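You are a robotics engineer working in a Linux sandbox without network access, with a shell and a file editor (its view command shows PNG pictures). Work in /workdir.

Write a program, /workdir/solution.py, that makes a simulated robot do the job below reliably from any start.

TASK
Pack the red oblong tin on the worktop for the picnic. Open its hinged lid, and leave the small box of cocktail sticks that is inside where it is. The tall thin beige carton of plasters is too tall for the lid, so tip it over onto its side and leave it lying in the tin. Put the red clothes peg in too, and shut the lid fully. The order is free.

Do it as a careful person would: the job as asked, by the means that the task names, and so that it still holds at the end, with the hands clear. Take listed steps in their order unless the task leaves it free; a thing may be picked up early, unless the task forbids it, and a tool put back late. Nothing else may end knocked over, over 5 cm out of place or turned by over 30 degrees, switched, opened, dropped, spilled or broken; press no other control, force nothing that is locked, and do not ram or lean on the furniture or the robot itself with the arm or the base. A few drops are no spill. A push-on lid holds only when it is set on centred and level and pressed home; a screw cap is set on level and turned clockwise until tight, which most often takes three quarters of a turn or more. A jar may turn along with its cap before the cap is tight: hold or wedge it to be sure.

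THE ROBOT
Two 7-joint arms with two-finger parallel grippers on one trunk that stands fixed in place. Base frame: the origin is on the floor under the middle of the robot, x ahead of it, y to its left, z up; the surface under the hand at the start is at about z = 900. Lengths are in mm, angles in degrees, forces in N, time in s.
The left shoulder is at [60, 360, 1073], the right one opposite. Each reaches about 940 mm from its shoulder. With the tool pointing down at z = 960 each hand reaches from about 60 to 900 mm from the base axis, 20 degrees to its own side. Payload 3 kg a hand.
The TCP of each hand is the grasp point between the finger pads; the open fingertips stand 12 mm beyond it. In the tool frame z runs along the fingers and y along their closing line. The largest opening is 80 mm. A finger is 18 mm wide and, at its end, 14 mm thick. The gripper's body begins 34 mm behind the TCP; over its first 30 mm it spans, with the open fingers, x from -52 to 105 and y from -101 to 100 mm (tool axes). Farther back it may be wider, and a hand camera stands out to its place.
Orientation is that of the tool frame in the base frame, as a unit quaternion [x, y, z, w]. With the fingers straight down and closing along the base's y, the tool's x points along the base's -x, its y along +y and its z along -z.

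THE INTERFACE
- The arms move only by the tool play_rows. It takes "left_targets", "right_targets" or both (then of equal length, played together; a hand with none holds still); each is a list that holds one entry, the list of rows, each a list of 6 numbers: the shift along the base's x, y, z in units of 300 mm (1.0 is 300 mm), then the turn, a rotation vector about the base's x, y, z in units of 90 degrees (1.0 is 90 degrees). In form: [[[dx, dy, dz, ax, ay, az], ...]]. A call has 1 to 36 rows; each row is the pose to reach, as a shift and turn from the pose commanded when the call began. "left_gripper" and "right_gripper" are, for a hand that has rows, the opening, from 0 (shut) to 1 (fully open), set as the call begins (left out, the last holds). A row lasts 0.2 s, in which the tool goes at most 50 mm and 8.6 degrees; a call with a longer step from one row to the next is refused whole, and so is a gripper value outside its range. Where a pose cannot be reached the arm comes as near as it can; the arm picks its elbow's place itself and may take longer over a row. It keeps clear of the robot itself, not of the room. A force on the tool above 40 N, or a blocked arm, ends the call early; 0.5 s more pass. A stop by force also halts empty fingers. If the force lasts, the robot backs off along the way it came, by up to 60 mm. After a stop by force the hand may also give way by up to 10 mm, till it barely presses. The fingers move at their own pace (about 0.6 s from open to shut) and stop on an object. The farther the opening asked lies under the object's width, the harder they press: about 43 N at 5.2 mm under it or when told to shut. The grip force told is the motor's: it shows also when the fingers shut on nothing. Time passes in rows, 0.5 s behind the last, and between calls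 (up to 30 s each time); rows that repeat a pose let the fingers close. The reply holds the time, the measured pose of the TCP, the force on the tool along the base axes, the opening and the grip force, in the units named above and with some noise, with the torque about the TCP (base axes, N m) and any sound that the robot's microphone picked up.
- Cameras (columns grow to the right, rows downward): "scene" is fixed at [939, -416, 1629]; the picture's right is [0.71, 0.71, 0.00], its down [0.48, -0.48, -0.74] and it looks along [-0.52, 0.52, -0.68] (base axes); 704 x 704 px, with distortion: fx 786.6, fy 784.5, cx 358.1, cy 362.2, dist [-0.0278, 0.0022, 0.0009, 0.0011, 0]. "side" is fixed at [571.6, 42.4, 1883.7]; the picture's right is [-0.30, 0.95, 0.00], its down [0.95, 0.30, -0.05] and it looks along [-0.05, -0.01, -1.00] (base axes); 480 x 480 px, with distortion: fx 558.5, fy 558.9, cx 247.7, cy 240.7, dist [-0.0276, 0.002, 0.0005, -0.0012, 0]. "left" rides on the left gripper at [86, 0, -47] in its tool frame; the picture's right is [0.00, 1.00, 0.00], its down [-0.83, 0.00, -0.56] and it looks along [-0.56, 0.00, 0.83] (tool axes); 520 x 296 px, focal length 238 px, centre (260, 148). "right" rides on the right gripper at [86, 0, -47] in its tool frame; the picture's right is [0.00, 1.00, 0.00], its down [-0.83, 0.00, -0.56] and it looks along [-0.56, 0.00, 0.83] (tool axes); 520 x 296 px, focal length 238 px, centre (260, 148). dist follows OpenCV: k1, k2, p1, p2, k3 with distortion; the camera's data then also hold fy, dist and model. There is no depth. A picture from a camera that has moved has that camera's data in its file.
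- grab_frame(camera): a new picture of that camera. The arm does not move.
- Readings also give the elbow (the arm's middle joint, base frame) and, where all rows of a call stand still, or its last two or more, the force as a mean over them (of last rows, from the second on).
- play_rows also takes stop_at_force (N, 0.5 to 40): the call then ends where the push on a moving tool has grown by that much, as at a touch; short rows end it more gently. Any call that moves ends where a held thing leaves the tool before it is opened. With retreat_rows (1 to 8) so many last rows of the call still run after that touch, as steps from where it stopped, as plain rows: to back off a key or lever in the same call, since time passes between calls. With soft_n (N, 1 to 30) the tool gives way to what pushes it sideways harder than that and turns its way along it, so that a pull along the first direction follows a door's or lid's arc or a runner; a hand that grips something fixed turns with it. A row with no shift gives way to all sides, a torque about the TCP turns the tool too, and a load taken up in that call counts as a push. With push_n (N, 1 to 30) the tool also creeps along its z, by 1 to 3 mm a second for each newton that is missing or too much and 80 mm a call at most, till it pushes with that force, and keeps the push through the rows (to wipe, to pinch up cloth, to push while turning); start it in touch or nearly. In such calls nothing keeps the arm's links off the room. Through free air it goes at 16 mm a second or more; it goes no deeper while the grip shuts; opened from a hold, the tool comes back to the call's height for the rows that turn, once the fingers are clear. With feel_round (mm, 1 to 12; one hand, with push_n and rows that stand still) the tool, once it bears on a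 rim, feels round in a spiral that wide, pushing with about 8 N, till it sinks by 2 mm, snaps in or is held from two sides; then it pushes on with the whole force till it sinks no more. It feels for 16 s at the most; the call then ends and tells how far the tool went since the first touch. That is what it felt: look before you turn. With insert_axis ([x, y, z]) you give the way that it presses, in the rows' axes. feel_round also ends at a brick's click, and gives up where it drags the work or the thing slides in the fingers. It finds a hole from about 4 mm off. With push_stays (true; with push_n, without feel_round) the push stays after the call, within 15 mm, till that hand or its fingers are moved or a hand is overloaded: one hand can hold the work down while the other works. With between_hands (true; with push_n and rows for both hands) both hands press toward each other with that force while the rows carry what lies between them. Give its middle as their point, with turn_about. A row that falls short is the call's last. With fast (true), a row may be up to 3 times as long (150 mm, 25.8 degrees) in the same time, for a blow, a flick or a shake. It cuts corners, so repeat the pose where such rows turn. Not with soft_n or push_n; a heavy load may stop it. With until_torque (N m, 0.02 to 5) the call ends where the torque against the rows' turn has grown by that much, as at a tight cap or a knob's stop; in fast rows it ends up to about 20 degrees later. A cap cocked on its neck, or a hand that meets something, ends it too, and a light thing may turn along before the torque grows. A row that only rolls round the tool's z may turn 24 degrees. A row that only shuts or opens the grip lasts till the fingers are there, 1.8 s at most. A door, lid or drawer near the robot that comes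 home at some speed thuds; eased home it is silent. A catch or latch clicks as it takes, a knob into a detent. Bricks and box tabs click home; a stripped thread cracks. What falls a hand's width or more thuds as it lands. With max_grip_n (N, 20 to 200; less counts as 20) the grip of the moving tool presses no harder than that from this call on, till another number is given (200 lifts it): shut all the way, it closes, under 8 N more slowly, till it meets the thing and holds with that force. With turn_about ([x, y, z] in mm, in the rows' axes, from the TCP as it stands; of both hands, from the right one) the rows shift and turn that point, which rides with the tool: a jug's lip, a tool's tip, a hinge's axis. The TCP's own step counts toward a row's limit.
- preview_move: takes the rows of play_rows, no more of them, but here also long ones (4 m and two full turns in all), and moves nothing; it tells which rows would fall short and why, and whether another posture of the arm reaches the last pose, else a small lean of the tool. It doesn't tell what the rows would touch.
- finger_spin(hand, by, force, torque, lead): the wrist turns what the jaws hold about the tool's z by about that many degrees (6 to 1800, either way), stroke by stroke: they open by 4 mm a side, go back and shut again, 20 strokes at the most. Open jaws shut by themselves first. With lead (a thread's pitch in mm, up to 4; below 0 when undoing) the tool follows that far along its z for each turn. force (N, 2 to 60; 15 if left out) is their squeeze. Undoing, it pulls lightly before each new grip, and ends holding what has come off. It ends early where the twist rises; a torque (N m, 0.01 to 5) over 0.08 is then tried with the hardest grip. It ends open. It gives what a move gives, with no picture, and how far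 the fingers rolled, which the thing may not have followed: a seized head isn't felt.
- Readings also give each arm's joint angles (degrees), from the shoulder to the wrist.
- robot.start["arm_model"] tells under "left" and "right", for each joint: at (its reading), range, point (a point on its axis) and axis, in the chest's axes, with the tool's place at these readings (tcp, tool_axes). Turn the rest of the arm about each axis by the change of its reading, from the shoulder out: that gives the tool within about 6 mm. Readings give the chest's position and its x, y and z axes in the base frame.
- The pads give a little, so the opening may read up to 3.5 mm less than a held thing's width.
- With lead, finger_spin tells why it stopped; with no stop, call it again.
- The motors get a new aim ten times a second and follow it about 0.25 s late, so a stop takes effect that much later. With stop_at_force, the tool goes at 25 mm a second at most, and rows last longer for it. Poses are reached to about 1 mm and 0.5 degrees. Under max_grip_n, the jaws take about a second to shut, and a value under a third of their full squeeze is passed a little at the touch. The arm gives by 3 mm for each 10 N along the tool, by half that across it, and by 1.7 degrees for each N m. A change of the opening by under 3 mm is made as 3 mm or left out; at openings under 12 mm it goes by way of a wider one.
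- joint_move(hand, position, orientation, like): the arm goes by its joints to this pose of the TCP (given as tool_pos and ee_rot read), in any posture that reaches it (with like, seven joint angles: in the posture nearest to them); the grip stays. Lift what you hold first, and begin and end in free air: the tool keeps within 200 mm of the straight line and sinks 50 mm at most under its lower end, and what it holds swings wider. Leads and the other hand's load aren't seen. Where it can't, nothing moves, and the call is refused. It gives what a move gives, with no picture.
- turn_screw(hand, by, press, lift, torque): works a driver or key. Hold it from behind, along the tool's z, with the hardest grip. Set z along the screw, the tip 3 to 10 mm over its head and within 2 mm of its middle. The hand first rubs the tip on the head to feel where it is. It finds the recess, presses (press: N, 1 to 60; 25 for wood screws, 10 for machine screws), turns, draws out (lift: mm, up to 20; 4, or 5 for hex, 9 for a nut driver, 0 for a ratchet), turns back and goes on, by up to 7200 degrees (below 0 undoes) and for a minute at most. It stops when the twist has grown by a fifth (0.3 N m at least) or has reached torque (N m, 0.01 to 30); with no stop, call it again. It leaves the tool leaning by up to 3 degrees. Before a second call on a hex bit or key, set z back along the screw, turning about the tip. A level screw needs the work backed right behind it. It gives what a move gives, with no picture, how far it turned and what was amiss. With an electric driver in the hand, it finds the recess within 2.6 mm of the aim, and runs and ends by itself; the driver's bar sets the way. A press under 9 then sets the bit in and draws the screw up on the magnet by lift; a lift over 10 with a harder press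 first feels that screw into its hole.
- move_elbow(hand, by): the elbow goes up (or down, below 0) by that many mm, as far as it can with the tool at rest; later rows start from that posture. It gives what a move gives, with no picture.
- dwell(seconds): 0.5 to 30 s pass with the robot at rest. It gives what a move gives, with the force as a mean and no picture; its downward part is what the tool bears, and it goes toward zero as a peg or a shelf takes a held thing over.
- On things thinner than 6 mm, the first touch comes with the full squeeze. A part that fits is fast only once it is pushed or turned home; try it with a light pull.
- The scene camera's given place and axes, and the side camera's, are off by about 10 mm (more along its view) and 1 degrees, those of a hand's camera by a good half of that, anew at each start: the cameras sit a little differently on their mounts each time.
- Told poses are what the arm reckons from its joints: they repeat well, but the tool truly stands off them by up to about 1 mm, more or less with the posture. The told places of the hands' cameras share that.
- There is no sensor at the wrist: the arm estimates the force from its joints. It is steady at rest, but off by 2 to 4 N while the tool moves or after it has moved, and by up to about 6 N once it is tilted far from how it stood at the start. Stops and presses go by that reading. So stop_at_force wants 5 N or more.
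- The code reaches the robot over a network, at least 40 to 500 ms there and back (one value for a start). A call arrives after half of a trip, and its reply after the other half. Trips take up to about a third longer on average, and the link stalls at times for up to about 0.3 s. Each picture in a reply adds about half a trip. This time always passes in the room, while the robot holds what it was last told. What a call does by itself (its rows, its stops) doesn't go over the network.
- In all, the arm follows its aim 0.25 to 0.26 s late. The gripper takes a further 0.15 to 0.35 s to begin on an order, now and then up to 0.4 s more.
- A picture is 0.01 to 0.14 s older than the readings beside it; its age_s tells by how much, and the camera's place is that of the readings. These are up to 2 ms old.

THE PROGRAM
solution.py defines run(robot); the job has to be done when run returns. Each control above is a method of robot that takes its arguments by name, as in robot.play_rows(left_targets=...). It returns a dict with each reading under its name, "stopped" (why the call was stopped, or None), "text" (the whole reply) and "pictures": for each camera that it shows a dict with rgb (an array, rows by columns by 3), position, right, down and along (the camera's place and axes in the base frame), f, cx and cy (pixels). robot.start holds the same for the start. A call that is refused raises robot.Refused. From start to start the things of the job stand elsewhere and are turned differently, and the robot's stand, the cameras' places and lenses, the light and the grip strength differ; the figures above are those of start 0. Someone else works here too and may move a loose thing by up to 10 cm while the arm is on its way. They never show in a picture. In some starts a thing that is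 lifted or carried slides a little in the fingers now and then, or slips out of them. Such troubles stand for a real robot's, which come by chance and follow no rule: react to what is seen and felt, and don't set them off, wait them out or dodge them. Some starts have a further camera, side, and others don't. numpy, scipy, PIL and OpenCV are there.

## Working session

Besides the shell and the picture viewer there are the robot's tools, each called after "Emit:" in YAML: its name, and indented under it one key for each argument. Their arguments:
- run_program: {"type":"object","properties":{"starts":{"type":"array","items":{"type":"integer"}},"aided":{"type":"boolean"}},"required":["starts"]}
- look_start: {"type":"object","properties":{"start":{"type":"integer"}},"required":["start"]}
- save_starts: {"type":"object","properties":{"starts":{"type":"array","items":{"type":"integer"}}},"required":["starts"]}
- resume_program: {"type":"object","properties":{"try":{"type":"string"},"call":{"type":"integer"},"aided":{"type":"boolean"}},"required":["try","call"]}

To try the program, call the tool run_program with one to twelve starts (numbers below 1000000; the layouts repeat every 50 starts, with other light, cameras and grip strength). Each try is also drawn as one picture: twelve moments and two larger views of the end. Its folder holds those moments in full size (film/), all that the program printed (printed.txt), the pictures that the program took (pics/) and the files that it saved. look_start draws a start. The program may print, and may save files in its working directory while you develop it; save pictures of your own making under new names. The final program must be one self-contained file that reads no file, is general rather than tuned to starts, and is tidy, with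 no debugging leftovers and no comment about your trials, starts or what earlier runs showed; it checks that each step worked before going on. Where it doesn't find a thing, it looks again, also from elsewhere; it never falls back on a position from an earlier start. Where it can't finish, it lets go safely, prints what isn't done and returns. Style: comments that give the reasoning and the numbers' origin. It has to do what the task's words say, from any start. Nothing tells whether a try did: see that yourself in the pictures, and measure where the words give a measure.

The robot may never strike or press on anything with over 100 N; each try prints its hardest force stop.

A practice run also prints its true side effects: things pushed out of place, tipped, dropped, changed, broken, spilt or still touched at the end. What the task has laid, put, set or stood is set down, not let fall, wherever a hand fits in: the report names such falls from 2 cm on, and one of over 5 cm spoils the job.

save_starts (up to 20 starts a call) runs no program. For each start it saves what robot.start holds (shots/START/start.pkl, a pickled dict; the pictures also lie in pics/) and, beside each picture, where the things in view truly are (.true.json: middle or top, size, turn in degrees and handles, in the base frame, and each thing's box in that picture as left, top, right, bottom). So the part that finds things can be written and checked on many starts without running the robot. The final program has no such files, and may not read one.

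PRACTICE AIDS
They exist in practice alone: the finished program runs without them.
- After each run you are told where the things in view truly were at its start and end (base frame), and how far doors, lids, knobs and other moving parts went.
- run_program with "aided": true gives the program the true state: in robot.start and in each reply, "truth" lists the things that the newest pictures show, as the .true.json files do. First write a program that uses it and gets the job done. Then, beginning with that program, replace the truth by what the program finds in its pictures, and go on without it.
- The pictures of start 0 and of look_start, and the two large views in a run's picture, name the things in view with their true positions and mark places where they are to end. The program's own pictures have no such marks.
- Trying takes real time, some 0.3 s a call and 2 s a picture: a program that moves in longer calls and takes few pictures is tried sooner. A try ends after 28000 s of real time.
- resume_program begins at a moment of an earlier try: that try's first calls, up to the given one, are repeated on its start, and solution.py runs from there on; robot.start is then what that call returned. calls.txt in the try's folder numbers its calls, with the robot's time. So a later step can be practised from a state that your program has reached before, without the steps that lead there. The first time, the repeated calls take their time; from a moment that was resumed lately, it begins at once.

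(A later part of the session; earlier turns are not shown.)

```bash
cd /workdir; cat parts/60_plan.py
```

```text
# ---------------------------------------------------------------- planning

class Scene(namedtuple("Scene", "front back tin angle things")):
    """What is known: the free strip of worktop, the tin, its lid's angle, the loose things."""

    def without(self, *names):
        return self._replace(things={n: t for n, t in self.things.items() if n not in names})

    def having(self, name, thing):
        return self._replace(things={**self.things, name: thing})

    def tin_solids(self):
        return [apply(self.tin, BODY), apply(lid_pose(self.tin, self.angle), LID)]

    def in_tin(self, pose):
        x, y, _ = (inverse(self.tin) @ pose)[:3, 3]
        return abs(x) < 65 and abs(y) < 90

    def with_tin(self, tin, angle):
        """What is in the tin moves with it."""
        moved = tin @ inverse(self.tin)
        inside = {n: Thing(moved @ t.pose, t.size) for n, t in self.things.items() if self.in_tin(t.pose)}
        return self._replace(tin=tin, angle=angle, things={**self.things, **inside})

    def inside(self):
        return [n for n, t in self.things.items() if self.in_tin(t.pose)]

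    def loose(self, *left_out):
        return list(self.without(*left_out, *self.inside()).things.values())

    def room_boxes(self):
        """The back row has clear glasses, which pictures hardly show, so it counts as steps
        all along: the mugs' handles, then the height of the jug, then the appliances."""
        steps = [(shift(self.back + x + 300, 0, TOP), (600, 3000, 2 * z)) for x, z in ((-20, 92), (5, 111), (110, 320))]
        return [(shift(700, 0, TOP - 100), (2000, 3000, 200)), *steps]

    def tin_boxes(self):
        lid = lid_pose(self.tin, self.angle)
        boxes = [(lid @ shift(z=(RIM + LID_TOP) / 2), (130, 180, LID_TOP - RIM)), (lid @ shift(71, 0, 84), TAB)]
        for s in (-1, 1):
            boxes += [(self.tin @ shift(64 * s, 0, RIM / 2), (2, 180, RIM)),
                      (self.tin @ shift(0, 88.5 * s, RIM / 2), (130, 3, RIM))]
        return boxes

    def boxes(self):
        """All that is in the way, the worktop first."""
        return self.room_boxes() + self.tin_boxes() + list(self.things.values())


# reach and hold are the tool's pose in the thing's frame before and after the fingers shut.
Grasp = namedtuple("Grasp", "reach hold opening width cost")
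Move = namedtuple("Move", "hand grasp goal")
STAND_OFF = shift(z=-70)        # from there, what the fingers aim at is in the picture's middle
# What a plan may allow itself, tried in this order: how high it carries, how far the peg's
# middle sinks after it is let go, and how much nearer the back row the hand comes.
Leeway = namedtuple("Leeway", "height fall deeper")
LEEWAYS = [Leeway(*n) for n in ((1110, 20, 0), (1230, 20, 0), (1230, 25, 0), (1230, 36, 0), (1230, 36, 18), (1230, 36, 40))]
# Ways to let the peg go: how steeply it hangs, and how far its low end is above the tin's floor.
HANGS = np.array([(33, 0), (35, 0), (38, 0), (44, 0), (26, 7), (17, 14), (26, 13), (11, 22), (20, 22)])
PLAY = 10.0                     # the fingers open by this much to let go


def carton_grasps(size, tipping):
    """15 mm inside the top. For tipping, at a corner and leaning, so as to stay
    above the worktop through a quarter turn."""
    z = max(size[2] / 2 - 15, 19 - size[2] / 2)
    ways = (grid([size[0] / 2 - 15], (15, 30, 45, 60, 75), (0, 180), (0, 180)) if tipping else
            grid(np.arange(-2, 3) * (size[0] - 38) / 4, (0, 10, -10, 20, -20), (0, 180), [0]))
    poses = turn(Z, ways[:, 3]) @ shift(ways[:, 0], 0, z) @ leaning(ways[:, 1], ways[:, 2])
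    costs = abs(ways[:, 1] - 45) / 3 if tipping else abs(ways[:, 0]) / 2 + abs(ways[:, 1]) / 2
    return [Grasp(p, p, min(size[1] + 35, 80), size[1], c) for p, c in zip(poses, costs)]


def low_grip(x, lean, flip, air=1.2):
    """A grip on the peg with so much air under the fingertips' lowest corner."""
    height = air + 12 * np.cos(np.radians(lean)) + 9 * abs(np.sin(np.radians(lean)))
    return shift(x, 0, height - PEG[2] / 2) @ leaning(lean, flip)


def peg_grasps(packing):
    """The palm is longer than the tin, so the fingertips stay 35 mm above its floor. For
    packing, the peg is thus taken by its jaws with the tool leaning, and then hangs down.
    Where room is short it may be taken askew (it turns as the fingers shut) or end to end.

    The peg tapers, so it bears on the corner of each pad that points to its handles. Beyond
    a lean of 26 degrees that corner would ride over its upper edge and squeeze it out."""
    if packing:
        return [Grasp(grip, grip, 36, 10, 0) for grip in [low_grip(-29, -26, flip, 0.4) for flip in (0, 180)]]
    grasps = []
    for lean, flip in grid((0, 20, -20, 35), (0, 180)):
        grip, lengthwise = low_grip(0, lean, flip), turn(Z, 90) @ low_grip(0, lean, flip)
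        grasps += [Grasp(shift(x) @ turn(Z, askew) @ grip, shift(x) @ grip, 40 + 0.6 * abs(askew), 12,
                         abs(lean) / 4 + abs(askew) / 2 - x / 2)
                   for x, askew in [(-22, 0), *grid([-6], range(-54, 55, 18))] if abs(askew) + abs(lean) < 57]
        grasps.append(Grasp(lengthwise, lengthwise, 80, PEG[0], 60 + abs(lean) / 4))
    return grasps


def packing_goals(scene, name, leeway):
    """Free poses in the tin and their costs. The open lid leaves the palm room only along the
    hinge, so both things lie across the tin: the carton best far from the sticks, the peg
    between them. The peg is let go with its far end on the floor and its middle under 20 mm
    up; higher only where the hand fits in no deeper."""
    sticks = scene.things.get("sticks")
    side = np.sign((inverse(scene.tin) @ sticks.pose)[1, 3]) if sticks else 0
    taken = [scene.things[n] for n in scene.without(name).inside()]
    if name == "carton":
        y, yaw, askew = grid(np.arange(-48, 49, 12) if side else [0], (0, 180), (0, 14, -14) if side else [0]).T
        size, goals = ON_SIDE, placed(0, y, FLOOR + ON_SIDE[2] / 2, yaw + askew)
        costs = abs(y + 33 * side) / 2 + 2 * abs(askew)
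    else:
        x, y, yaw, way = grid((8, 20), np.arange(-54, 55, 9) if side else [0], (0, 180), range(len(HANGS))).T
        hang, above = HANGS[way.astype(int)].T
        fall = above + PEG[0] / 2 * np.sin(np.radians(hang)) + PEG[2] / 2 * (np.cos(np.radians(hang)) - 1)
        size, goals = PEG, placed(x, y, FLOOR + PEG[2] / 2 + fall, yaw) @ turn(Y, hang)
        costs = np.where(fall < leeway.fall, 6 * (fall - fall.min()) + above + abs(y - (20 + above) * side) / 4, np.inf)
        if side and "carton" not in scene.inside():         # keep the carton's place free
            ends = packing_ends(scene, "carton", leeway, True) or packing_ends(scene, "carton", leeway, False)
            taken += [Thing(move.goal, ON_SIDE) for _, move in ends[:1]]
    goals = scene.tin @ goals
    # Nothing is to end on top of something else.
    room = room_round(goals, size, scene.tin_boxes() + [(pose, (*s[:2], 300)) for pose, s in taken])
    free = (room > 2) & (costs < np.inf)
    return goals[free], (costs + 10 * np.maximum(6 - room, 0))[free]


def room_round(poses, size, boxes):
    return gap(apply(poses, thing_balls(Thing(np.eye(4), size))[:, :3]), 5, boxes)


def lowering(scene, goal, size):
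    """How far a thing comes straight down onto its goal: from 15 mm above worktop or rim."""
    return 15 + (TOP + RIM - solid(Thing(goal, size))[:, 2].min() if scene.in_tin(goal) else 5)


def end_costs(scene, name, hand, grasp, poses, taking, margin=0):
    """How awkward it is to take a thing from, or put it at, each pose; inf where it can't be done."""
    worktop, *others = scene.without(name).boxes()
    tools = (poses @ (grasp.reach if taking else grasp.hold))[:, None]
    rises = shift(z=np.linspace(0, lowering(scene, poses[0], scene.things[name].size), 4))
    ways = np.concatenate([rises @ tools, tools @ shift(z=np.linspace(0, STAND_OFF[2, 3], 4)[1:])], 1)
    spare = ease(hand, ways).min(1) - margin
    costs, near = np.full(len(poses), np.inf), spare > 0
    if near.any():
        balls = hand_balls(grasp.opening if taking else grasp.width + PLAY)
        rooms = clearance(hand, ways[near], balls, others) - margin
        fits = (rooms.min(1) > 2) & (clearance(hand, ways[near, 0], balls, [worktop]) > 0.5)
        costs[near] = np.where(fits, np.maximum(25 - spare[near], 0) + 2 * np.maximum(12 - rooms[:, 1:].min(1), 0), np.inf)
    return costs


def carrying(scene, name, hand, start, held, goal, highest):
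    """A route for a held thing to above its goal. What slips out shouldn't fall far or
    off the worktop, so it goes as low as it can, and never beyond the front edge."""
    balls = np.vstack([hand_balls(held.size[1]), thing_balls(held)])
    end = shift(z=lowering(scene, goal, held.size)) @ goal @ inverse(held.pose)
    heights = np.arange(min(start[2, 3], end[2, 3]), highest, 25)
    return route(hand, start, end, balls, scene.without(name).boxes(), heights, scene.front + 30)


def whole_way(scene, name, move, highest):
    """The tool's poses through a move, or None if the thing can't be carried there."""
    hand, grasp, goal = move
    thing = scene.things[name]
    taken = thing.pose @ grasp.reach
    legs = carrying(scene, name, hand, shift(z=20) @ taken, Thing(inverse(grasp.hold), thing.size), goal, highest)
    if legs is None:
        return None
    return [taken @ STAND_OFF, taken, *legs[1][::4], legs[2][-1], goal @ grasp.hold, goal @ grasp.hold @ STAND_OFF]


def best_first(offers, count):
    """The cheapest possible few of each hand's (cost, move, ...); alike moves fail alike."""
    offers = sorted((o for o in offers if o[0] < np.inf), key=lambda o: o[0])
    return sorted((o for hand in SIDE for o in [o for o in offers if o[1].hand == hand][:count]), key=lambda o: o[0])


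def when_packing(scene, name):
    """The scene as it will be when a thing goes in: the lid open, the peg before the carton."""
    return scene if scene.angle >= AJAR else scene._replace(angle=OPEN).without(*["peg"] * (name == "carton"))


def packing_ends(scene, name, leeway, as_it_lies):
    """The best moves that end in the tin; if as_it_lies, only with grasps that the thing offers now."""
    pose, size = scene.things[name]
    if as_it_lies and size not in (ON_SIDE, PEG):
        return []
    goals, goal_costs = packing_goals(scene, name, leeway)
    offers = []
    for hand, grasp in itertools.product(SIDE, peg_grasps(True) if name == "peg" else carton_grasps(ON_SIDE, False)):
        cost = grasp.cost + (end_costs(scene, name, hand, grasp, pose[None], True)[0] if as_it_lies else 0)
        if cost < np.inf and len(goals):
            costs = cost + goal_costs + end_costs(scene, name, hand, grasp, goals, False)
            offers += [(costs[i], Move(hand, grasp, goals[i])) for i in np.argsort(costs)[:2]]
    return best_first(offers, 10)


def plan_packing(scene, name, leeway, reachable):
    """A move that takes a thing from where it is into the tin, or None."""
    ahead, scene = scene.angle < AJAR, when_packing(scene, name)
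    for _, move in best_first(packing_ends(scene, name, leeway, True), 3):
        way = whole_way(scene, name, move, leeway.height)
        if way and (ahead or reachable(move.hand, way)):
            return move
    return None


def free_spots(scene, name):
    """Places on the worktop with room round them, those on the way to the tin first."""
    spots = grid(np.arange(scene.front + 75, scene.back - 70, 45), np.arange(-480, 481, 40), [TOP + 10])
    spots = spots[gap(spots[:, None], 0, scene.without(name).boxes()[1:]) > 65]
    length = sum(k * np.linalg.norm((spots - p[:3, 3])[:, :2], axis=1)
                 for k, p in ((1, scene.things[name].pose), (1.3, scene.tin)))
    return spots[np.argsort(length + np.maximum(scene.front + 120 - spots[:, 0], 0))]


def plan_setting_out(scene, name, leeway, reachable, may_tip=True):
    """A move on the worktop that brings a thing nearer to being packed, or None. It tips the
    carton onto its narrow side (a flat one first onto its end), turns a thing or hands it over."""
    pose, size = scene.things[name]
    tipping = may_tip and size in (UPRIGHT, FLAT)
    after = size[::-1] if tipping else size
    takes = best_first([(grasp.cost + end_costs(scene, name, hand, grasp, pose[None], True)[0], Move(hand, grasp, None))
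                        for grasp in (peg_grasps(False) if size == PEG else carton_grasps(size, tipping))
                        for hand in SIDE], 8)
    if after in (ON_SIDE, PEG):
        later = when_packing(scene, name).having(name, Thing(pose, after))
        nexts = packing_ends(later, name, leeway, False)
    else:       # it has yet to be tipped, which is easiest with the tool leaning half-way
        later = scene.having(name, Thing(pose, after))
        nexts = [(0, Move(hand, grasp, None)) for grasp in carton_grasps(after, True) for hand in SIDE if not grasp.cost]
    tried = 0
    for x, y, _ in free_spots(scene, name) if takes and nexts else ():
        rests = placed(x, y, TOP + after[2] / 2, np.arange(0, 360, 22.5))
        # The other loose thing needs room for the hand as well.
        room = np.minimum(room_round(rests, after, scene.without(name).boxes()[1:]),
                          room_round(rests, after, scene.loose(name)) - 60)
        useful = (room > 35) & (tipping | (mismatch(rests, pose, cuboid(after)) > 15))
        # The next grip gets a margin, as the thing will lie a little differently.
        onward = np.array([cost + end_costs(later, name, move.hand, move.grasp, rests, True, 6) for cost, move in nexts])
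        onward += np.where(useful, 0, np.inf)
        offers = []
        for cost, (hand, grasp, _) in takes if onward.min() < np.inf else ():
            # Tipping brings the grasped side to the top.
            goals = rests @ turn(Y, -90) @ turn(Z, 180 * (grasp.hold[0, 3] < 0)) if tipping else rests
            costs = (cost + onward.min(0) + 10 * np.linalg.norm(goals[:, :3, 1] - pose[:3, 1], axis=1)
                     + end_costs(scene, name, hand, grasp, goals, False))
            i = np.argmin(costs)
            offers.append((costs[i], Move(hand, grasp, goals[i]), Thing(rests[i], after), nexts[np.argmin(onward[:, i])][1]))
        for _, move, rest, then in best_first(offers, 1):
            way = whole_way(scene, name, move, leeway.height)
            if (way and (then.goal is None or whole_way(later.having(name, rest), name, then, leeway.height))
                    and reachable(move.hand, way)):
                return move
            tried += 1
        if tried > 40:
            break
    return None


def plan_shifting(scene, name, leeway, reachable):
    """A move that takes a carton to where it can be tipped, or None."""
    return plan_setting_out(scene, name, leeway, reachable, False) if scene.things[name].size in (UPRIGHT, FLAT) else None


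def plan_move(scene, name, reachable):
    """The next move toward packing a thing, taking no more leeway than is needed, or None."""
    for leeway, planner in itertools.product(LEEWAYS, (plan_packing, plan_setting_out, plan_shifting)):
        move = planner(scene._replace(back=scene.back + leeway.deeper), name, leeway, reachable)
        if move:
            return move
    return None


def carton_first(scene):
    """The peg is best packed first, since the fingers that hold it need more room than the carton
    does. But where it can't be lowered to the floor, it might bounce into the carton's place."""
    def plan(state, name):
        return plan_move(state, name, lambda *_: True)

    peg = plan(scene, "peg")
    dropped = peg and solid(Thing(peg.goal, PEG))[:, 2].min() > TOP + FLOOR + 5
    carton = dropped and plan(scene, "carton")
    return bool(carton and scene.in_tin(carton.goal) and plan(scene.having("carton", Thing(carton.goal, ON_SIDE)), "peg"))


def tools_at(tin, lean, flip, points, x, z):
    """Tool poses, leaning toward the tin's front, that have the points at (x, 0, z) when unflipped."""
    tools = tin @ leaning(lean) @ shift(-x, 0, -z) @ turn(Z, flip)
    tools[:, :3, 3] += points[:, :3, 3] - tin[:3, 3]
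    return tools


def lid_angles(start, end):
    return np.linspace(start, end, int(abs(end - start) / 3) + 2)


def leading(tin, lean, flip, start, end):
    """The tool's poses as it leads the lid by its tab, which juts 12 mm from the lid's edge.
    The fingers, 18 mm wide, pinch its sides 6 mm from their tips and keep 2.5 mm off that edge."""
    angles = lid_angles(start, end)
    slant = np.radians(angles + lean)
    grips = lid_pose(tin, angles) @ shift(67.5 + 6 * abs(np.sin(slant)) + 9 * abs(np.cos(slant)), 0, 84)
    return tools_at(tin, lean, flip, grips, 0 * angles, 6)


def pushing(tin, lean, flip, start, end):
    """The tool's poses as shut fingers push the tab's underside, from 8 degrees ahead of it.
    They overlap it by 9 mm; once the lid slants away from them, their tips bear on it."""
    angles = lid_angles(start - 8, end)
    side = 9 + 9 * np.tan(np.radians(np.maximum(angles + lean - 90, 0)))
    return tools_at(tin, lean, flip, lid_pose(tin, angles) @ shift(77, 0, 82), side, 3)


def shutting(tin, lean, flip, start, end):
    """The tool's poses as shut fingers push the lid over, from 6 degrees behind it. While it leans
    against them, they overlap the tab's end by 17 mm; then their tips bear on its top."""
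    angles = lid_angles(start + 6, end)
    slant = np.radians(np.minimum(angles + lean, 90))
    beyond = np.radians(angles + lean) - slant
    tips = shift(77 - 17 * np.cos(beyond) + 9 * np.sin(beyond) - 12 * np.cos(slant), 0,
                 LID_TOP + 17 * np.sin(beyond) + 9 * np.cos(beyond) * abs(np.sin(slant)))
    return tools_at(tin, lean, flip, lid_pose(tin, angles) @ tips, 0 * angles, 12)


def plan_lid(scene, manner, end, reachable):
    """The hand, lean and flip with which to turn the lid to an angle."""
    found = []
    for deeper, hand, (lean, flip) in itertools.product({leeway.deeper for leeway in LEEWAYS}, SIDE,
                                                        grid(range(-20, 41, 10), (0, 180))):
        others = scene._replace(back=scene.back + deeper).room_boxes() + list(scene.things.values())
        way = manner(scene.tin, lean, flip, scene.angle, end)
        way = np.concatenate([way[:1] @ STAND_OFF, way[::4], way[-1:], way[-1:] @ shift(z=-30)])
        spare, room = ease(hand, way).min(), clearance(hand, way, hand_balls(45), others).min()
        for tool, angle in ((way[1], scene.angle), (way[-2], end)):
            room = min(room, gap(apply(tool, PALM[:, :3]), PALM[:, 3], scene._replace(angle=angle).tin_boxes()))
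        if spare > 0 and room > 3 and np.ptp(last_joint(hand, way)) < 90:
            cost = 10 * deeper + max(30 - spare, 0) + max(20 - room, 0) + abs(lean + 5) / 2
            found.append((cost, hand, lean, flip, way))
    for _, hand, lean, flip, way in sorted(found, key=lambda f: f[0]):
        if reachable(hand, way):
            return hand, lean, flip
    raise GiveUp("neither hand reaches the lid's tab")


def plan_look(scene, target, toward, at_work):
    """A hand and pose from which the camera sees a point from about that direction."""
    yaws, leans, distances = grid(np.arange(0, 360, 30), (0, 12, 24, 34), (280, 330)).T
    tools = turn(Z, yaws) @ leaning(leans)
    cameras = tools @ CAMERA
    tools[:, :3, 3] = target - distances[:, None] * cameras[:, :3, 2] - cameras[:, :3, 3]
    off = np.degrees(np.arccos(np.clip(-cameras[:, :3, 2] @ unit(toward), -1, 1)))
    offers = []
    for hand in SIDE:
        spare, room = ease(hand, tools), clearance(hand, tools[:, None], hand_balls(80), scene.boxes())[:, 0]
        costs = 2 * off + distances / 10 + np.maximum(30 - spare, 0) + 15 * (hand != at_work[0])
        costs += abs(last_joint(hand, tools) - last_joint(hand, at_work[1][hand])) / 15
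        costs[(spare < 5) | (room < 20)] = np.inf
        offers.append((costs.min(), hand, tools[np.argmin(costs)]))
    cost, hand, pose = min(offers, key=lambda o: o[0])
    return (hand, pose) if cost < np.inf else None
```

```bash
cd /workdir; cat parts/80_job.py
```

```text
# ----------------------------------------------------------------- the job

# For the left hand, mirrored for the right: x, y, z, yaw, lean. The views overlap widely
# and come from all round, and the hand stays above the open lid (220 mm).
SURVEY = [(590, 120, 1200, 55, 0), (560, 380, 1200, 0, 0), (640, 170, 1200, -90, 0), (650, 220, 1170, 180, 30)]
PARK = (420, 500, 1250, -45, 0)
SIZES = {"carton": (UPRIGHT, ON_SIDE, FLAT), "peg": (PEG,), "sticks": (STICKS,)}
LAYERS = {"carton": card_layers, "peg": red_layers}
LAYERS_IN_TIN = {"carton": bright_layers, "peg": red_layers, "sticks": green_layers}


def posture(hand, x, y, z, yaw, lean):
    return placed(x, SIDE[hand] * y, z, SIDE[hand] * yaw) @ leaning(lean)


class Job:
    def __init__(self, robot):
        self.arms = Arms(robot)
        self.scene = None
        self.at_work = "right"      # the other hand is parked
        self.unreached = []         # (hand, pose) where an arm fell short
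        self.tab_missed = []        # the tin's supposed poses where no tab was felt

    # ---- getting about

    def way_to(self, hand, pose):
        """Empty, the hand crosses above the upright carton's height, wherever that may be."""
        boxes = self.scene.boxes() if self.scene else [(shift(700, 0, TOP), (2000, 3000, 2))]
        return route(hand, self.arms.pose(hand), pose, hand_balls(80), boxes, np.arange(1075, 1300, 30))

    def follow(self, hand, legs, pace, **options):
        for leg in legs:
            if self.arms.short_of(hand, leg[-1]) > 1.5:
                short = self.arms.move(hand, leg, pace, **options)
                if self.arms.reading["stopped"]:
                    raise Mishap(f"the {hand} hand met something or lost what it held")
                if short > 12 and leg is legs[-1]:
                    self.unreached.append((hand, leg[-1]))
                    raise Mishap(f"the {hand} hand didn't get where it was sent")

    def use(self, hand):
        if hand != self.at_work:
            self.go(self.at_work, posture(self.at_work, *PARK))
            self.at_work = hand

    def go(self, hand, pose, opening=80):
        self.use(hand)
        legs = self.way_to(hand, pose)
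        if legs is None:
            raise Mishap(f"the {hand} hand has no clear way")
        self.follow(hand, legs[:1], 40)
        self.follow(hand, legs[1:], 40, **{f"{hand}_gripper": opening / 80})
        if abs(self.arms.width(hand) - opening) > 3:
            self.arms.grip(hand, opening)

    def reachable(self, hand, way):
        if any(h == hand and mismatch(np.array(way), pose, HAND).min() < 15 for h, pose in self.unreached):
            return False
        self.use(hand)
        legs = self.way_to(hand, way[0])
        return legs is not None and self.arms.reaches(hand, [*legs[1][::6], legs[1][-1], *way])

    # ---- looking

    def look_at(self, target, toward=Z):
        """A list of the one view of a point, empty if no hand gets there."""
        plan = plan_look(self.scene, target, toward, (self.at_work, {h: self.arms.pose(h) for h in SIDE}))
        if plan is None:
            return []
        self.go(*plan)
        return [self.arms.look(plan[0])]

    def survey(self, aside):
        """Look over the whole worktop, from places shifted aside by so many mm, and find everything afresh."""
        views = []
        for hand in sorted(SIDE, key=lambda h: (h == self.at_work) == (self.scene is None)):
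            for place in SURVEY:
                self.go(hand, shift(y=SIDE[hand] * aside) @ posture(hand, *place))
                views.append(self.arms.look(hand))
        if self.scene is None:
            self.arms.mounts = calibrate(views)
        front, back = self.scene[:2] if self.scene else free_strip(views)
        area = shift((front + back) / 2 + 5), (back - front + 30, 1200)
        tin, angle, quality = find_tin(views, area)
        note("tin", tin, angle, quality)
        if quality < 0.4:
            raise Mishap("the tin isn't to be seen")
        scene = self.scene or Scene(front, back, tin, angle, {})
        self.scene = scene.without(*set(scene.things) - set(scene.inside())).with_tin(tin, angle)
        if angle >= AJAR:
            self.look_inside()
        for name in ("carton", "peg"):
            if name not in self.scene.things:
                self.find_outside(name, views, area)
        if angle == 0:
            self.find_front(views)

    def find_front(self, views):
        """The tab is on the wall that bears the lettering: its contrast is 0.16 and more, the
        plain wall's under 0.08. A side where the fingers have missed the tab comes second."""
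        def promise(tin):
            misses = sum(mismatch(tin, tried, BODY) < 10 for tried in self.tab_missed)
            return -misses, lettering(views, tin, hidden) or 0.12

        tins, hidden = [self.scene.tin, self.scene.tin @ turn(Z, 180)], [*map(solid, self.scene.loose())]
        for tin in sorted(tins, key=lambda t: t[0, 0]):
            if all(lettering(views, t, hidden) is None for t in tins):
                views = views + self.look_at(apply(tin, np.array([(65, 0, 45)]))[0], tin[:3, 0] + 1.4 * Z)
        note("lettering", [lettering(views, t, hidden) for t in tins])
        self.scene = self.scene.with_tin(max(tins, key=promise), 0.0)

    def find_outside(self, name, views, area):
        """Where the views don't show the thing, look straight down at more places."""
        middle = (self.scene.front + self.scene.back) / 2
        for more in ([], grid([middle], (-380, -130, 130, 380), [TOP])):
            views = views + [view for place in more for view in self.look_at(place)]
            thing, quality = find_thing(views, LAYERS[name], SIZES[name], TOP, area, self.scene.tin_solids(), 10)
            note(name, thing, quality)
            if quality > FAIR:
                self.scene = self.scene.having(name, thing)
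                return
        raise Mishap(f"the {name} isn't to be seen")

    def look_inside(self):
        """Measure the open tin and what lies in it. What was seen there before may now be hidden."""
        views = self.look_at(self.scene.tin[:3, 3])
        self.scene = self.scene.with_tin(*self.refit_tin(views))
        for name, sizes in SIZES.items():
            if name not in self.scene.things:
                thing, quality = find_thing(views, LAYERS_IN_TIN[name], sizes, TOP + FLOOR, (self.scene.tin, (110, 160)), [], 4)
                note("inside", name, thing, quality, None if thing is None else inverse(self.scene.tin) @ thing.pose)
                if quality > FAIR and self.scene.in_tin(thing.pose):
                    self.scene = self.scene.having(name, thing)

    def refit_tin(self, views, hidden=()):
        tin, angle, quality = fit_tin(views, self.scene.tin, self.scene.angle, [*map(solid, self.scene.loose()), *hidden], 4.0)
        note("tin", tin, angle, quality)
        if quality < 0.35:
            raise Mishap("the tin isn't where it was")
        return tin, angle

    def check_tin(self, view, hidden=()):
        """From close by only a part of the tin shows and its fit is good to just 3 mm, so a
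        smaller change isn't believed. Gives the lid's angle."""
        tin, angle = self.refit_tin([view], hidden)
        if np.linalg.norm((tin - self.scene.tin)[:, 3]) > 4 or mismatch(tin, self.scene.tin, BODY) > 7:
            self.scene = self.scene.with_tin(tin, self.scene.angle)
        return angle

    def refit_thing(self, name, view):
        """Measure a thing on the worktop from close by. One that was pushed along itself
        still fits its old place fairly well, so the surroundings are searched too."""
        old, hidden = self.scene.things[name], self.scene.tin_solids()
        thing, quality = fit_thing([view], LAYERS[name], old, hidden)
        rival, rival_quality = find_thing([view], LAYERS[name], [old.size], TOP, (old.pose, (130, 130)), hidden, 3)
        note(name, thing, quality, rival, rival_quality)
        if quality < 0.4 or rival_quality > quality + 0.1 and np.linalg.norm((rival.pose - thing.pose)[:, 3]) > 6:
            raise Mishap(f"the {name} isn't where it was")
        self.scene = self.scene.having(name, thing)
        return thing

    # ---- handling

    def check_grip(self, name, hand, grasp):
        """The pads give by up to 3.5 mm, and the peg tapers."""
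        note("width", self.arms.width(hand), grasp.width)
        if abs(self.arms.width(hand) - grasp.width) > 5:
            raise Mishap(f"the {name} isn't in the fingers as it should be")

    def take(self, name, hand, grasp):
        """Grip a thing and lift it by 20 mm. Gives the tool's pose at the grip."""
        self.go(hand, self.scene.things[name].pose @ grasp.reach @ STAND_OFF, grasp.opening)
        tool = self.refit_thing(name, self.arms.look(hand)).pose @ grasp.reach
        try:
            # The last 3 mm go slower still, as the fingertips may reach the worktop.
            if (self.arms.feel(hand, tool @ shift(z=-55), tool @ shift(z=-3)) > 4
                    or self.arms.feel(hand, tool, pace=1.0) > 4):
                raise Mishap(f"the fingers met something on their way to the {name}")
            self.arms.grip(hand, 0)
            self.arms.look(hand)  # dev
            self.check_grip(name, hand, grasp)
        except Mishap:
            self.release(hand, grasp.opening)
            raise
        self.arms.feel(hand, shift(z=20) @ tool)
        return tool

    def carry(self, name, hand, held, goal):
        for leeway in LEEWAYS:
            scene = self.scene._replace(back=self.scene.back + leeway.deeper)
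            legs = carrying(scene, name, hand, self.arms.pose(hand), held, goal, leeway.height + 25)
            if legs:
                return self.follow(hand, legs, 25)
        raise Mishap(f"there is no clear way for the {name}")

    def put(self, name, hand, grasp, goal):
        """Carry the held thing to above its goal, lower it, let go and draw back."""
        held = Thing(inverse(grasp.hold), self.scene.things[name].size)
        self.arms.look(hand)  # dev
        self.check_grip(name, hand, grasp)
        self.carry(name, hand, held, goal)
        view = self.arms.look(hand)
        self.check_grip(name, hand, grasp)
        if self.scene.in_tin(goal):
            in_tin = inverse(self.scene.tin) @ goal
            self.check_tin(view, [apply(view.tool, solid(held))])
            goal = self.scene.tin @ in_tin
        tool = goal @ inverse(held.pose)
        above = shift(z=lowering(self.scene, goal, held.size)) @ tool
        short = self.arms.feel(hand, above, tool)
        note("put short", short, self.arms.reading["stopped"])
        # A thing that has slid down in the fingers touches early, but the sticks' box is 25 mm high.
        if short > 20:
            self.arms.feel(hand, above)
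            raise Mishap(f"the {name} met something on its way down")
        self.release(hand, self.arms.width(hand) + PLAY)
        self.scene = self.scene.having(name, settled(Thing(goal, held.size)))

    def put_back(self, name, hand, grasp, taken):
        """Set a held thing down where it was taken or, failing that, on what is below it."""
        try:
            self.put(name, hand, grasp, taken @ inverse(grasp.hold))
        except Mishap:
            if self.arms.grip(hand, 0) > 4:
                self.arms.feel(hand, shift(z=TOP + 10 - self.arms.pose(hand)[2, 3]) @ self.arms.pose(hand))
                self.release(hand, self.arms.width(hand) + PLAY)

    def release(self, hand, opening):
        self.arms.grip(hand, opening)
        self.arms.feel(hand, self.arms.pose(hand) @ STAND_OFF)

    def transfer(self, name, move):
        """Make a move, and see that the thing has ended where it should."""
        hand, grasp, goal = move
        note("move", name, hand, goal, grasp.cost, goal @ grasp.hold)
        taken = self.take(name, hand, grasp)
        try:
            self.put(name, hand, grasp, goal)
        except Mishap:
            if self.arms.grip(hand, 0) > 4:       # right after a slip, the fingers are still closing
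                self.put_back(name, hand, grasp, taken)
            raise
        if not self.scene.in_tin(goal):
            self.refit_thing(name, self.arms.look(hand))
            return
        self.scene = self.scene.without(name)
        self.look_inside()
        if name not in self.scene.things:
            raise Mishap(f"the {name} isn't to be seen in the tin")

    def approach_lid(self, manner, end, opening):
        """Measure the lid from close by and bring the fingers to its tab. Gives the hand and its way on."""
        hand, lean, flip = plan_lid(self.scene, manner, end, self.reachable)
        note("lid", hand, lean, flip)
        self.go(hand, manner(self.scene.tin, lean, flip, self.scene.angle, end)[0] @ STAND_OFF, 45)
        angle = self.check_tin(self.arms.look(hand))
        self.scene = self.scene._replace(angle=angle)
        way = manner(self.scene.tin, lean, flip, self.scene.angle, end)
        self.arms.move(hand, [way[0] @ shift(z=-50)], 10, **{f"{hand}_gripper": opening / 80})
        if self.arms.feel(hand, way[0]) > 5:
            self.arms.feel(hand, way[0] @ STAND_OFF)
            raise Mishap("the fingers met something on their way to the tab")
        return hand, way[1:]

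    def lift_lid(self):
        """Raise the lid by its tab, pinched so lightly (2.2 mm under its width) that it swivels between the pads."""
        hand, way = self.approach_lid(leading, STEEP, 45)
        try:
            if self.arms.grip(hand, TAB[1] - 2.2) < TAB[1] - 0.8:
                self.tab_missed.append(self.scene.tin)
                raise Mishap("the tab isn't between the fingers")
            short = self.arms.move(hand, way, 7.0, stop_at_force=12)
            note("lid short", short, self.arms.width(hand), self.arms.reading["stopped"])
            self.scene = self.scene._replace(angle=STEEP)
            if short > 12 or self.arms.width(hand) < TAB[1] - 0.8:
                raise Mishap("the lid didn't go all the way up")
        finally:
            self.arms.grip(hand, 45)
            self.arms.feel(hand, self.arms.pose(hand) @ shift(z=-30))

    def push_lid(self):
        """Open the steep lid fully. Led by the tab so far, it would drag the light tin along."""
        hand, way = self.approach_lid(pushing, OPEN, 0)
        short = self.arms.move(hand, way, 7.0, stop_at_force=12)
        note("push short", short, self.arms.reading["stopped"])
        self.arms.feel(hand, self.arms.pose(hand) @ shift(z=-30))
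        self.scene = self.scene._replace(angle=OPEN)
        self.look_inside()

    def shut_lid(self):
        """Push the lid over and home. The fingers' height then tells if it is: 2 mm are 1 degree."""
        hand, way = self.approach_lid(shutting, 0.0, 0)
        short = self.arms.move(hand, way[:-1], 7.0, stop_at_force=12)
        note("shut short", short, self.arms.reading["stopped"])
        for force in (8, 24) if short < 20 else ():     # the task gives 24 N as the most that a clip takes
            self.arms.move(hand, [shift(z=-12) @ way[-1]], 5.0, stop_at_force=force)
            gape = self.arms.pose(hand)[2, 3] - way[-1, 2, 3]
            note("gape", gape, self.arms.reading[f"{hand}_contact_force"], self.arms.reading["stopped"])
            self.arms.move(hand, [way[-1] @ shift(z=-30)], 10)
            if abs(gape) < 3.5:
                self.scene = self.scene._replace(angle=0.0)
                return
        self.arms.feel(hand, self.arms.pose(hand) @ shift(z=-30))
        raise Mishap("the lid isn't shut fully")

    # ---- the order of things

    def waiting(self):
        """What is yet to be packed. A carton that stands in the tin doesn't count as packed."""
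        packed = [n for n in self.scene.inside() if self.scene.things[n].size != UPRIGHT] if self.scene else []
        return [name for name in ("carton", "peg") if name not in packed]

    def setting_out(self, scene):
        """A thing that has to be moved on the worktop before it can be packed, and that move."""
        for name in self.waiting():
            move = plan_move(scene, name, self.reachable)
            if move and not scene.in_tin(move.goal):
                return name, move
        return None

    def step(self):
        """Do the next thing that the scene calls for. Tells whether that was the last."""
        waiting = self.waiting()
        if not waiting:
            self.shut_lid()
        elif self.scene.angle < STEEP - 15:
            # The open lid is in the way, so things are set out before it goes up.
            chore = self.setting_out(self.scene)
            self.transfer(*chore) if chore else self.lift_lid()
        elif self.scene.angle < AJAR:
            self.push_lid()
        else:
            self.pack(waiting if len(waiting) == 1 or carton_first(self.scene) else waiting[::-1])
        return not waiting

    def pack(self, names):
        """Bring the first thing that can be moved nearer to being packed."""
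        for name in names:
            move = plan_move(self.scene, name, self.reachable)
            if move:
                return self.transfer(name, move)
        if not self.setting_out(self.scene._replace(angle=0.0)):
            raise GiveUp(f"no hand can bring the {names[0]} into the tin")
        return self.shut_lid()          # only the lid is in the way

    def work(self):
        for attempt in range(12):
            try:
                self.survey((0, 40, -30)[attempt % 3])
                for _ in range(14):
                    if self.step():
                        return
            except Mishap as mishap:
                print(f"Looking again: {mishap}.")
                note("MISHAP", mishap)
        raise GiveUp("too much went wrong")


def run(robot):
    job = Job(robot)
    try:
        job.work()
    except GiveUp as reason:
        undone = [f"packing the {name}" for name in job.waiting()] + ["shutting the lid on them"]
        print(f"Not done: {', '.join(undone)}; {reason}.")
    try:
        job.go(job.at_work, posture(job.at_work, *PARK))
    except Mishap as reason:
        print(f"Not done: drawing the hand back; {reason}.")
```

```bash
cd /workdir; cat parts/30_view.py parts/40_find.py
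```

```text
# ------------------------------------------------------------------ seeing

CAMERA = shift(86, 0, -47)      # in the tool frame; from the task, as are its axes
CAMERA[:3, :3] = unit(np.array([(0, 1, 0), (-0.83, 0, -0.56), (-0.56, 0, 0.83)])).T

CELL = 2.0                      # a map of the worktop's plane within the arms' reach
MAP = grid(np.arange(400, 960, CELL), np.arange(-660, 660, CELL), [TOP]).reshape(-1, 660, 3)


def blur(image, sigma):
    return cv2.GaussianBlur(image, (0, 0), sigma)


def lookup(image, pixels):
    """The image's values at these pixel places, NaN outside it."""
    places = np.float32(np.clip(pixels, -9, 9999)).reshape(len(pixels), -1, 2)
    values = cv2.remap(image, places, None, cv2.INTER_LINEAR, borderValue=(np.nan,) * 4)
    return values.reshape(pixels.shape[:-1] + image.shape[2:])


class View:
    """A hand camera's picture with the camera's pose (x right, y down, z along)."""

    def __init__(self, hand, picture, opening):
        self.hand, self.opening = hand, opening
        self.rgb = np.asarray(picture["rgb"], np.float32)
        self.f = picture["f"]
        self.centre = np.array([picture["cx"], picture["cy"]]) - 0.5
        self.told = shift(*picture["position"])
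        self.told[:3, :3] = np.transpose([picture[k] for k in ("right", "down", "along")])
        self.pose = self.told
        self.tool = self.told @ inverse(CAMERA)

    def project(self, points):
        local = (points - self.pose[:3, 3]) @ self.pose[:3, :3]
        return self.f * local[..., :2] / np.maximum(local[..., 2:], 1.0) + self.centre

    def lay_flat(self, image, frame, size):
        """The image on a frame's x-y plane, in cells round its origin: x across, y down."""
        local = inverse(self.pose) @ frame @ shift(*(1 - np.array(size)) * CELL / 2)
        lens = np.array([[self.f, 0, self.centre[0]], [0, self.f, self.centre[1]], [0, 0, 1]])
        return cv2.warpPerspective(image, lens @ local[:3, [0, 1, 3]] * (CELL, CELL, 1), size,
                                   flags=cv2.INTER_LINEAR | cv2.WARP_INVERSE_MAP, borderValue=(np.nan,) * 4)

    def on_plane(self, pixels, z):
        rays = np.column_stack([(pixels - self.centre) / self.f, np.ones(len(pixels))])
        rays = rays @ self.pose[:3, :3].T
        return self.pose[:3, 3] + rays * (z - self.pose[2, 3]) / rays[:, 2:]

    def hidden(self, solids):
        """The pixels that the fingers or these convex solids take up, with a margin."""
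        gap = self.opening / 2
        finger = np.vstack([grid((-9, 9), (gap, gap + 14), [12]), grid((-11, 11), (gap, gap + 28), [-34])])
        mask = np.zeros(self.rgb.shape[:2], np.uint8)
        for points in [apply(self.tool, finger), apply(self.tool, finger * (1, -1, 1)), *solids]:
            pixels = np.clip(self.project(points), -9999, 9999).round().astype(np.int32)
            cv2.fillConvexPoly(mask, cv2.convexHull(pixels), 1)
        return cv2.dilate(mask, np.ones((5, 5))) > 0

    def grain(self):
        """The worktop's speckle on the map, free of shading."""
        grey = np.log(self.rgb.mean(2) + 10)
        return lookup(np.clip(blur(grey, 0.7) - blur(grey, 2.5), -0.1, 0.1), self.project(MAP))


# What sets each thing off from its surroundings, as layers of a picture that
# step by about 1 at its edge. Ratios and logarithms take out the light's strength.

def red_layers(view):
    """Oranges, wood and warm shadows lack blue as well as green; red paint lacks both alike."""
    r, g, b = np.moveaxis(view.rgb, 2, 0)
    return np.clip((r - 2 * g + b) / (r + g + b + 20) / 0.2, 0, 1.5)[..., None]


def tin_layers(view):
    """From above, the open tin shows only a thin red rim round its dark inside."""
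    return np.dstack([red_layers(view), 0.7 * np.log(view.rgb[..., 1] + 20)])


def green_layers(view):
    r, g, b = np.moveaxis(view.rgb, 2, 0)
    return np.clip((g - r + 0.2 * (g - b)) / (r + g + b + 20) / 0.035, -1.5, 1.5)[..., None]


def card_layers(view):
    """The card is only some 6 % pinker than the worktop, so brightness has to help.

    Nothing on the carton is strongly coloured: what is must make no edges of its own."""
    r, g, b = np.moveaxis(np.log(view.rgb + 10), 2, 0)
    redder, yellower = (c - np.median(c) for c in (r - g, g - b))
    pink = redder - 0.45 * yellower
    foreign = (abs(blur(pink, 1.5) - 0.06) > 0.14) | (abs(blur(yellower, 1.5)) > 0.3)
    return np.dstack([np.where(foreign, np.nan, g / 0.35), np.where(foreign, 0, pink / 0.06)])


def bright_layers(view):
    """In the dark tin, the carton is simply the bright thing."""
    return np.log(view.rgb[..., 1:2] + 20) / 0.5


def match_grain(a, b, search, half=12):
    """Pairs of map places at which two pictures show the same patch of grain."""
    rim = half + search
    whole = ndimage.minimum_filter(np.isfinite(a + b), 2 * half + 1)
    a, b = np.nan_to_num(a), np.nan_to_num(b)
    pairs = []
    for i, j in itertools.product(*[range(rim, n - rim, 14) for n in a.shape]):
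        if not whole[i, j]:
            continue
        score = cv2.matchTemplate(b[i - rim:i + rim + 1, j - rim:j + rim + 1],
                                  a[i - half:i + half + 1, j - half:j + half + 1], cv2.TM_CCOEFF_NORMED)
        _, best, _, (c, r) = cv2.minMaxLoc(score)
        if best > 0.5 and 0 < r < 2 * search and 0 < c < 2 * search:
            peak = [k - search + (lo - hi) / (2 * (lo + hi - 2 * best) - 1e-9)      # a parabola's top
                    for k, (lo, hi) in ((r, score[[r - 1, r + 1], c]), (c, score[r, [c - 1, c + 1]]))]
            pairs.append([MAP[i, j], MAP[i, j] + CELL * np.array([*peak, 0])])
    return np.array(pairs).reshape(-1, 2, 3)


def calibrate(views):
    """Each hand camera's true pose relative to its told one.

    The mounts are off by some 6 mm and 0.6 degrees, but the hands' own poses are
    good to 1 mm. So the right mounts are those with which all pictures put each
    patch of the worktop's grain at one place."""
    def mount(params):
        found = {}
        for hand, p in zip(SIDE, params.reshape(2, 6)):
            found[hand] = shift(*6 * p[:3])
            found[hand][:3, :3] = Rotation.from_rotvec(0.6 * p[3:], degrees=True).as_matrix()
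        for view in views:
            view.pose = view.told @ found[view.hand]
        return found

    def misfit(params):
        mount(params)
        apart = [(a.on_plane(pa, TOP) - b.on_plane(pb, TOP))[:, :2].ravel() for a, b, pa, pb in matches]
        return np.concatenate(apart + [0.3 * params])

    params = np.zeros(12)
    for search, outlier_mm in ((14, 3.0), (3, 0.7)):
        matches = []
        for (a, grain_a), (b, grain_b) in itertools.combinations([(v, v.grain()) for v in views], 2):
            pairs = match_grain(grain_a, grain_b, search)
            matches.append((a, b, a.project(pairs[:, 0]), b.project(pairs[:, 1])))
        params = least_squares(misfit, params, loss="cauchy", f_scale=outlier_mm).x
    return mount(params)


def free_strip(views):
    """The x of the worktop's front edge and of the row of crockery at its back.

    Only on bare worktop does the grain agree from picture to picture."""
    agree = np.zeros(MAP.shape[:2])
    for a, b in itertools.combinations([v.grain() for v in views], 2):
        both = np.isfinite(a + b)
        a, b = np.where(both, a, 0), np.where(both, b, 0)
        agree = np.maximum(agree, blur(a * b, 4) / np.sqrt(blur(a * a, 4) * blur(b * b, 4) + 1e-9))
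    bare = agree[:, abs(MAP[0, :, 1]) < 520] > 0.6
    front = np.argmax(bare.mean(1) > 0.5) + 2       # the window blurs each border by 4 mm or so
    depths = np.cumprod(bare[front + 5:], 0).sum(0) * CELL + 10
    # Shorter runs end at the things of the job, longer ones pass between the crockery.
    if np.mean(depths > 200) < 0.25:
        raise Mishap("the worktop wasn't made out")
    return MAP[front, 0, 0], MAP[front, 0, 0] + np.percentile(depths[depths > 200], 25)


SURE, FAIR = 0.55, 0.47        # true outlines fit at 0.5 to 0.8, chance ones at up to 0.43


def search_tops(views, layers, size, top, area, hidden, count):
    """Likely places (x, y, yaw) of a box in an area (pose, extent): where its top's four edges show.

    Each picture is laid flat at that height. Averaging the steps along an edge
    before taking their size cancels the worktop's speckle."""
    middle, extent = area
    images = [np.where(v.hidden(hidden)[..., None], np.nan, np.atleast_3d(blur(layers(v), 1.0))) for v in views]
    halves = [round(s / CELL / 2) for s in size[:2]]
    found = []
    for yaw in np.arange(0, 180, 7.5):
        frame = placed(*middle[:2, 3], top, yaw)
        cells = tuple(int(n) for n in (abs(frame[:2, :2].T @ middle[:2, :2]) @ extent + size[0]) / CELL + 6)
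        steps, seen = np.zeros((2, *cells[::-1]), np.float32), 1.0
        for view, image in zip(views, images):
            flat = view.lay_flat(image, frame, cells)
            seen += np.isfinite(view.lay_flat(view.rgb[..., 0], frame, cells))
            for axis, window in enumerate([(2 * halves[0] - 1, 1), (1, 2 * halves[1] - 1)]):
                step = cv2.patchNaNs(cv2.Sobel(flat, -1, axis, 1 - axis, ksize=1), 0)
                step = np.atleast_3d(cv2.blur(step, window))
                steps[axis] += np.tanh(np.sqrt(np.einsum("ijk,ijk->ij", step, step)))
        # The root favours four fair edges over one strong line.
        score = sum(np.roll(np.sqrt(steps[axis] / seen), way * halves[1 - axis], axis) for axis in (0, 1) for way in (-1, 1))
        peaks = np.argwhere((score == cv2.dilate(score, np.ones((9, 9)))) & (score > 0))
        places = apply(frame, np.pad((peaks[:, ::-1] - (np.array(cells) - 1) / 2) * CELL, ((0, 0), (0, 1))))
        within = (2 * abs(apply(inverse(middle), places)[:, :2]) < extent).all(1)
        found += [(score[i, j], *p[:2], yaw) for (i, j), p in zip(peaks[within], places[within])]
    best = []
    for _, x, y, yaw in sorted(found, reverse=True):
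        if all(np.hypot(x - u, y - v) > 8 or abs((yaw - w + 90) % 180 - 90) > 15 for u, v, w in best):
            best.append((x, y, yaw))
            if len(best) == count:
                break
    return best


def fit(views, layers, model, start, scales, hidden=(), first_step=2.0):
    """The parameters near start with which a model's outline lies on edges in the views.

    model gives a list of convex solids for stacks of parameters; scales is the change
    of each that moves the outline by about 1 mm. Also gives how well the part in view
    fits (0 to 1) and how many whole outlines that part comes to."""
    best = np.array(start, float)
    around = grid(*[range(-2, 3)] * len(best)) * scales
    centre = len(around) // 2
    along = np.linspace(0.06, 0.94, 16)[:, None]
    prepared = [(view, layers(view), np.float32(view.hidden(hidden))) for view in views]
    for step in first_step / 2 ** np.arange(4):
        trials = best + step * around
        solids = model(*trials.T)
        score, seen, outlines = np.zeros(len(trials)), 1e-6, 0.0
        for (view, image, mask), points in itertools.product(prepared, solids):
            depth = ((points[centre] - view.pose[:3, 3]) @ view.pose[:3, 2]).mean()
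            hull = cv2.convexHull(np.float32(view.project(points[centre])), returnPoints=False)[:, 0]
            ends = view.project(points[:, hull])[:, :, None]
            edges = np.roll(ends, 1, 1) - ends
            places = ends + along * edges
            visible = lookup(mask, places[centre]) < 0.5
            for other in [s for s in solids if s is not points]:        # only the joint outline counts
                cover = cv2.convexHull(np.float32(view.project(other[centre])))
                visible &= [[cv2.pointPolygonTest(cover, p, True) < 0 for p in edge] for edge in places[centre].tolist()]
            if depth < 30 or not visible.any():
                continue
            reach = np.clip(step * view.f / depth, 1.3, 8)
            soft = blur(image, 0.5 * reach)
            across = reach * unit(edges[..., ::-1] * (1, -1))
            steps = np.nan_to_num(lookup(soft, places + across) - lookup(soft, places - across))
            steps = steps.reshape(*places.shape[:3], -1) * visible[..., None]
            mean = steps.sum(2) / np.maximum(visible.sum(1), 1)[:, None]
            lengths = np.linalg.norm(edges[centre, :, 0], axis=1)
            weights = lengths * visible.mean(1)
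            # A single layer is high on the thing, so there the step's sign counts.
            score += np.tanh(mean[..., 0] if image.shape[2] == 1 else np.linalg.norm(mean, axis=2)) @ weights
            seen += weights.sum()
            outlines += weights.sum() / lengths.sum() / len(solids)
        best = trials[np.argmax(score)] if score.any() else best
    return best, score.max() / seen, outlines


def standing(size, base=TOP):
    """The model of a thing that rests on a level surface."""
    return lambda x, y, yaw: [apply(placed(x, y, base + size[2] / 2, yaw), shape_of(size))]


def fit_tin(views, tin, angle, hidden=(), first_step=2.0):
    """The tin's pose and lid angle near the given ones, and how well they fit."""
    def model(x, y, yaw, lid=0.0):
        pose = placed(x, y, TOP, yaw)
        parts = [apply(pose, BODY), apply(lid_pose(pose, lid), LID)]
        return parts if angle else [np.concatenate(parts, -2)]

    count = 4 if angle else 3
    found, quality, _ = fit(views, tin_layers, model, (*tin[:2, 3], heading(tin), angle)[:count],
                            (1, 1, 0.6, 0.6)[:count], hidden, first_step)
    return placed(*found[:2], TOP, found[2]), found[3] if angle else 0.0, quality


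def find_tin(views, area):
    """The shut or open tin anywhere in an area. A shut one may come out back to front."""
    fits = []
    for layers, top, angles in ((red_layers, LID_TOP, [0]), (tin_layers, RIM, [OPEN, 75, 45, 20])):
        for x, y, yaw in search_tops(views, layers, (180, 130), TOP + top, area, [], 2):
            fits += [fit_tin(views, placed(x, y, TOP, yaw + way), angle)
                     for angle in angles for way in ((90, -90) if angle else [90])]
    return max(fits, key=lambda f: f[2])


def lettering(views, tin, hidden):
    """How strongly the wall at the tin's +x is patterned, or None if no view shows it."""
    wall = apply(tin, grid([65], np.arange(-50, 50, CELL), np.arange(20, 66, CELL))).reshape(50, -1, 3)
    found = []
    for view in views:
        pixels = view.project(wall)
        green = np.log(lookup(np.where(view.hidden(hidden), np.nan, view.rgb[..., 1]), pixels) + 10)
        if unit(view.pose[:3, 3] - wall[25, 11]) @ tin[:3, 0] > 0.15 and np.isfinite(green).all():
            found.append(np.std(green - blur(green, 3)))
    return max(found, default=None)


def fit_thing(views, layers, thing, hidden, first_step=2.0):
    """A resting thing near the given pose, and how well it fits."""
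    pose, size = thing
    base = pose[2, 3] - size[2] / 2
    (x, y, yaw), quality, outlines = fit(views, layers, standing(size, base), (*pose[:2, 3], heading(pose)),
                                         (1, 1, 115 / size[0]), hidden, first_step)
    return Thing(placed(x, y, pose[2, 3], yaw), size), quality * min(outlines / 0.5, 1)


def find_thing(views, layers, sizes, base, area, hidden, count):
    """The best fit of a thing of one of these sizes on a level surface, and its quality."""
    best = None, 0.0
    for size in sizes:
        for x, y, yaw in search_tops(views, layers, size, base + size[2], area, hidden, count):
            fits = [fit_thing(views, layers, Thing(placed(x, y, base + size[2] / 2, yaw + way), size), hidden)
                    for way in ((0, 180) if size == PEG else [0])]
            best = max([best, *fits], key=lambda f: f[1])
            if best[1] > SURE:
                return best
    return best
```

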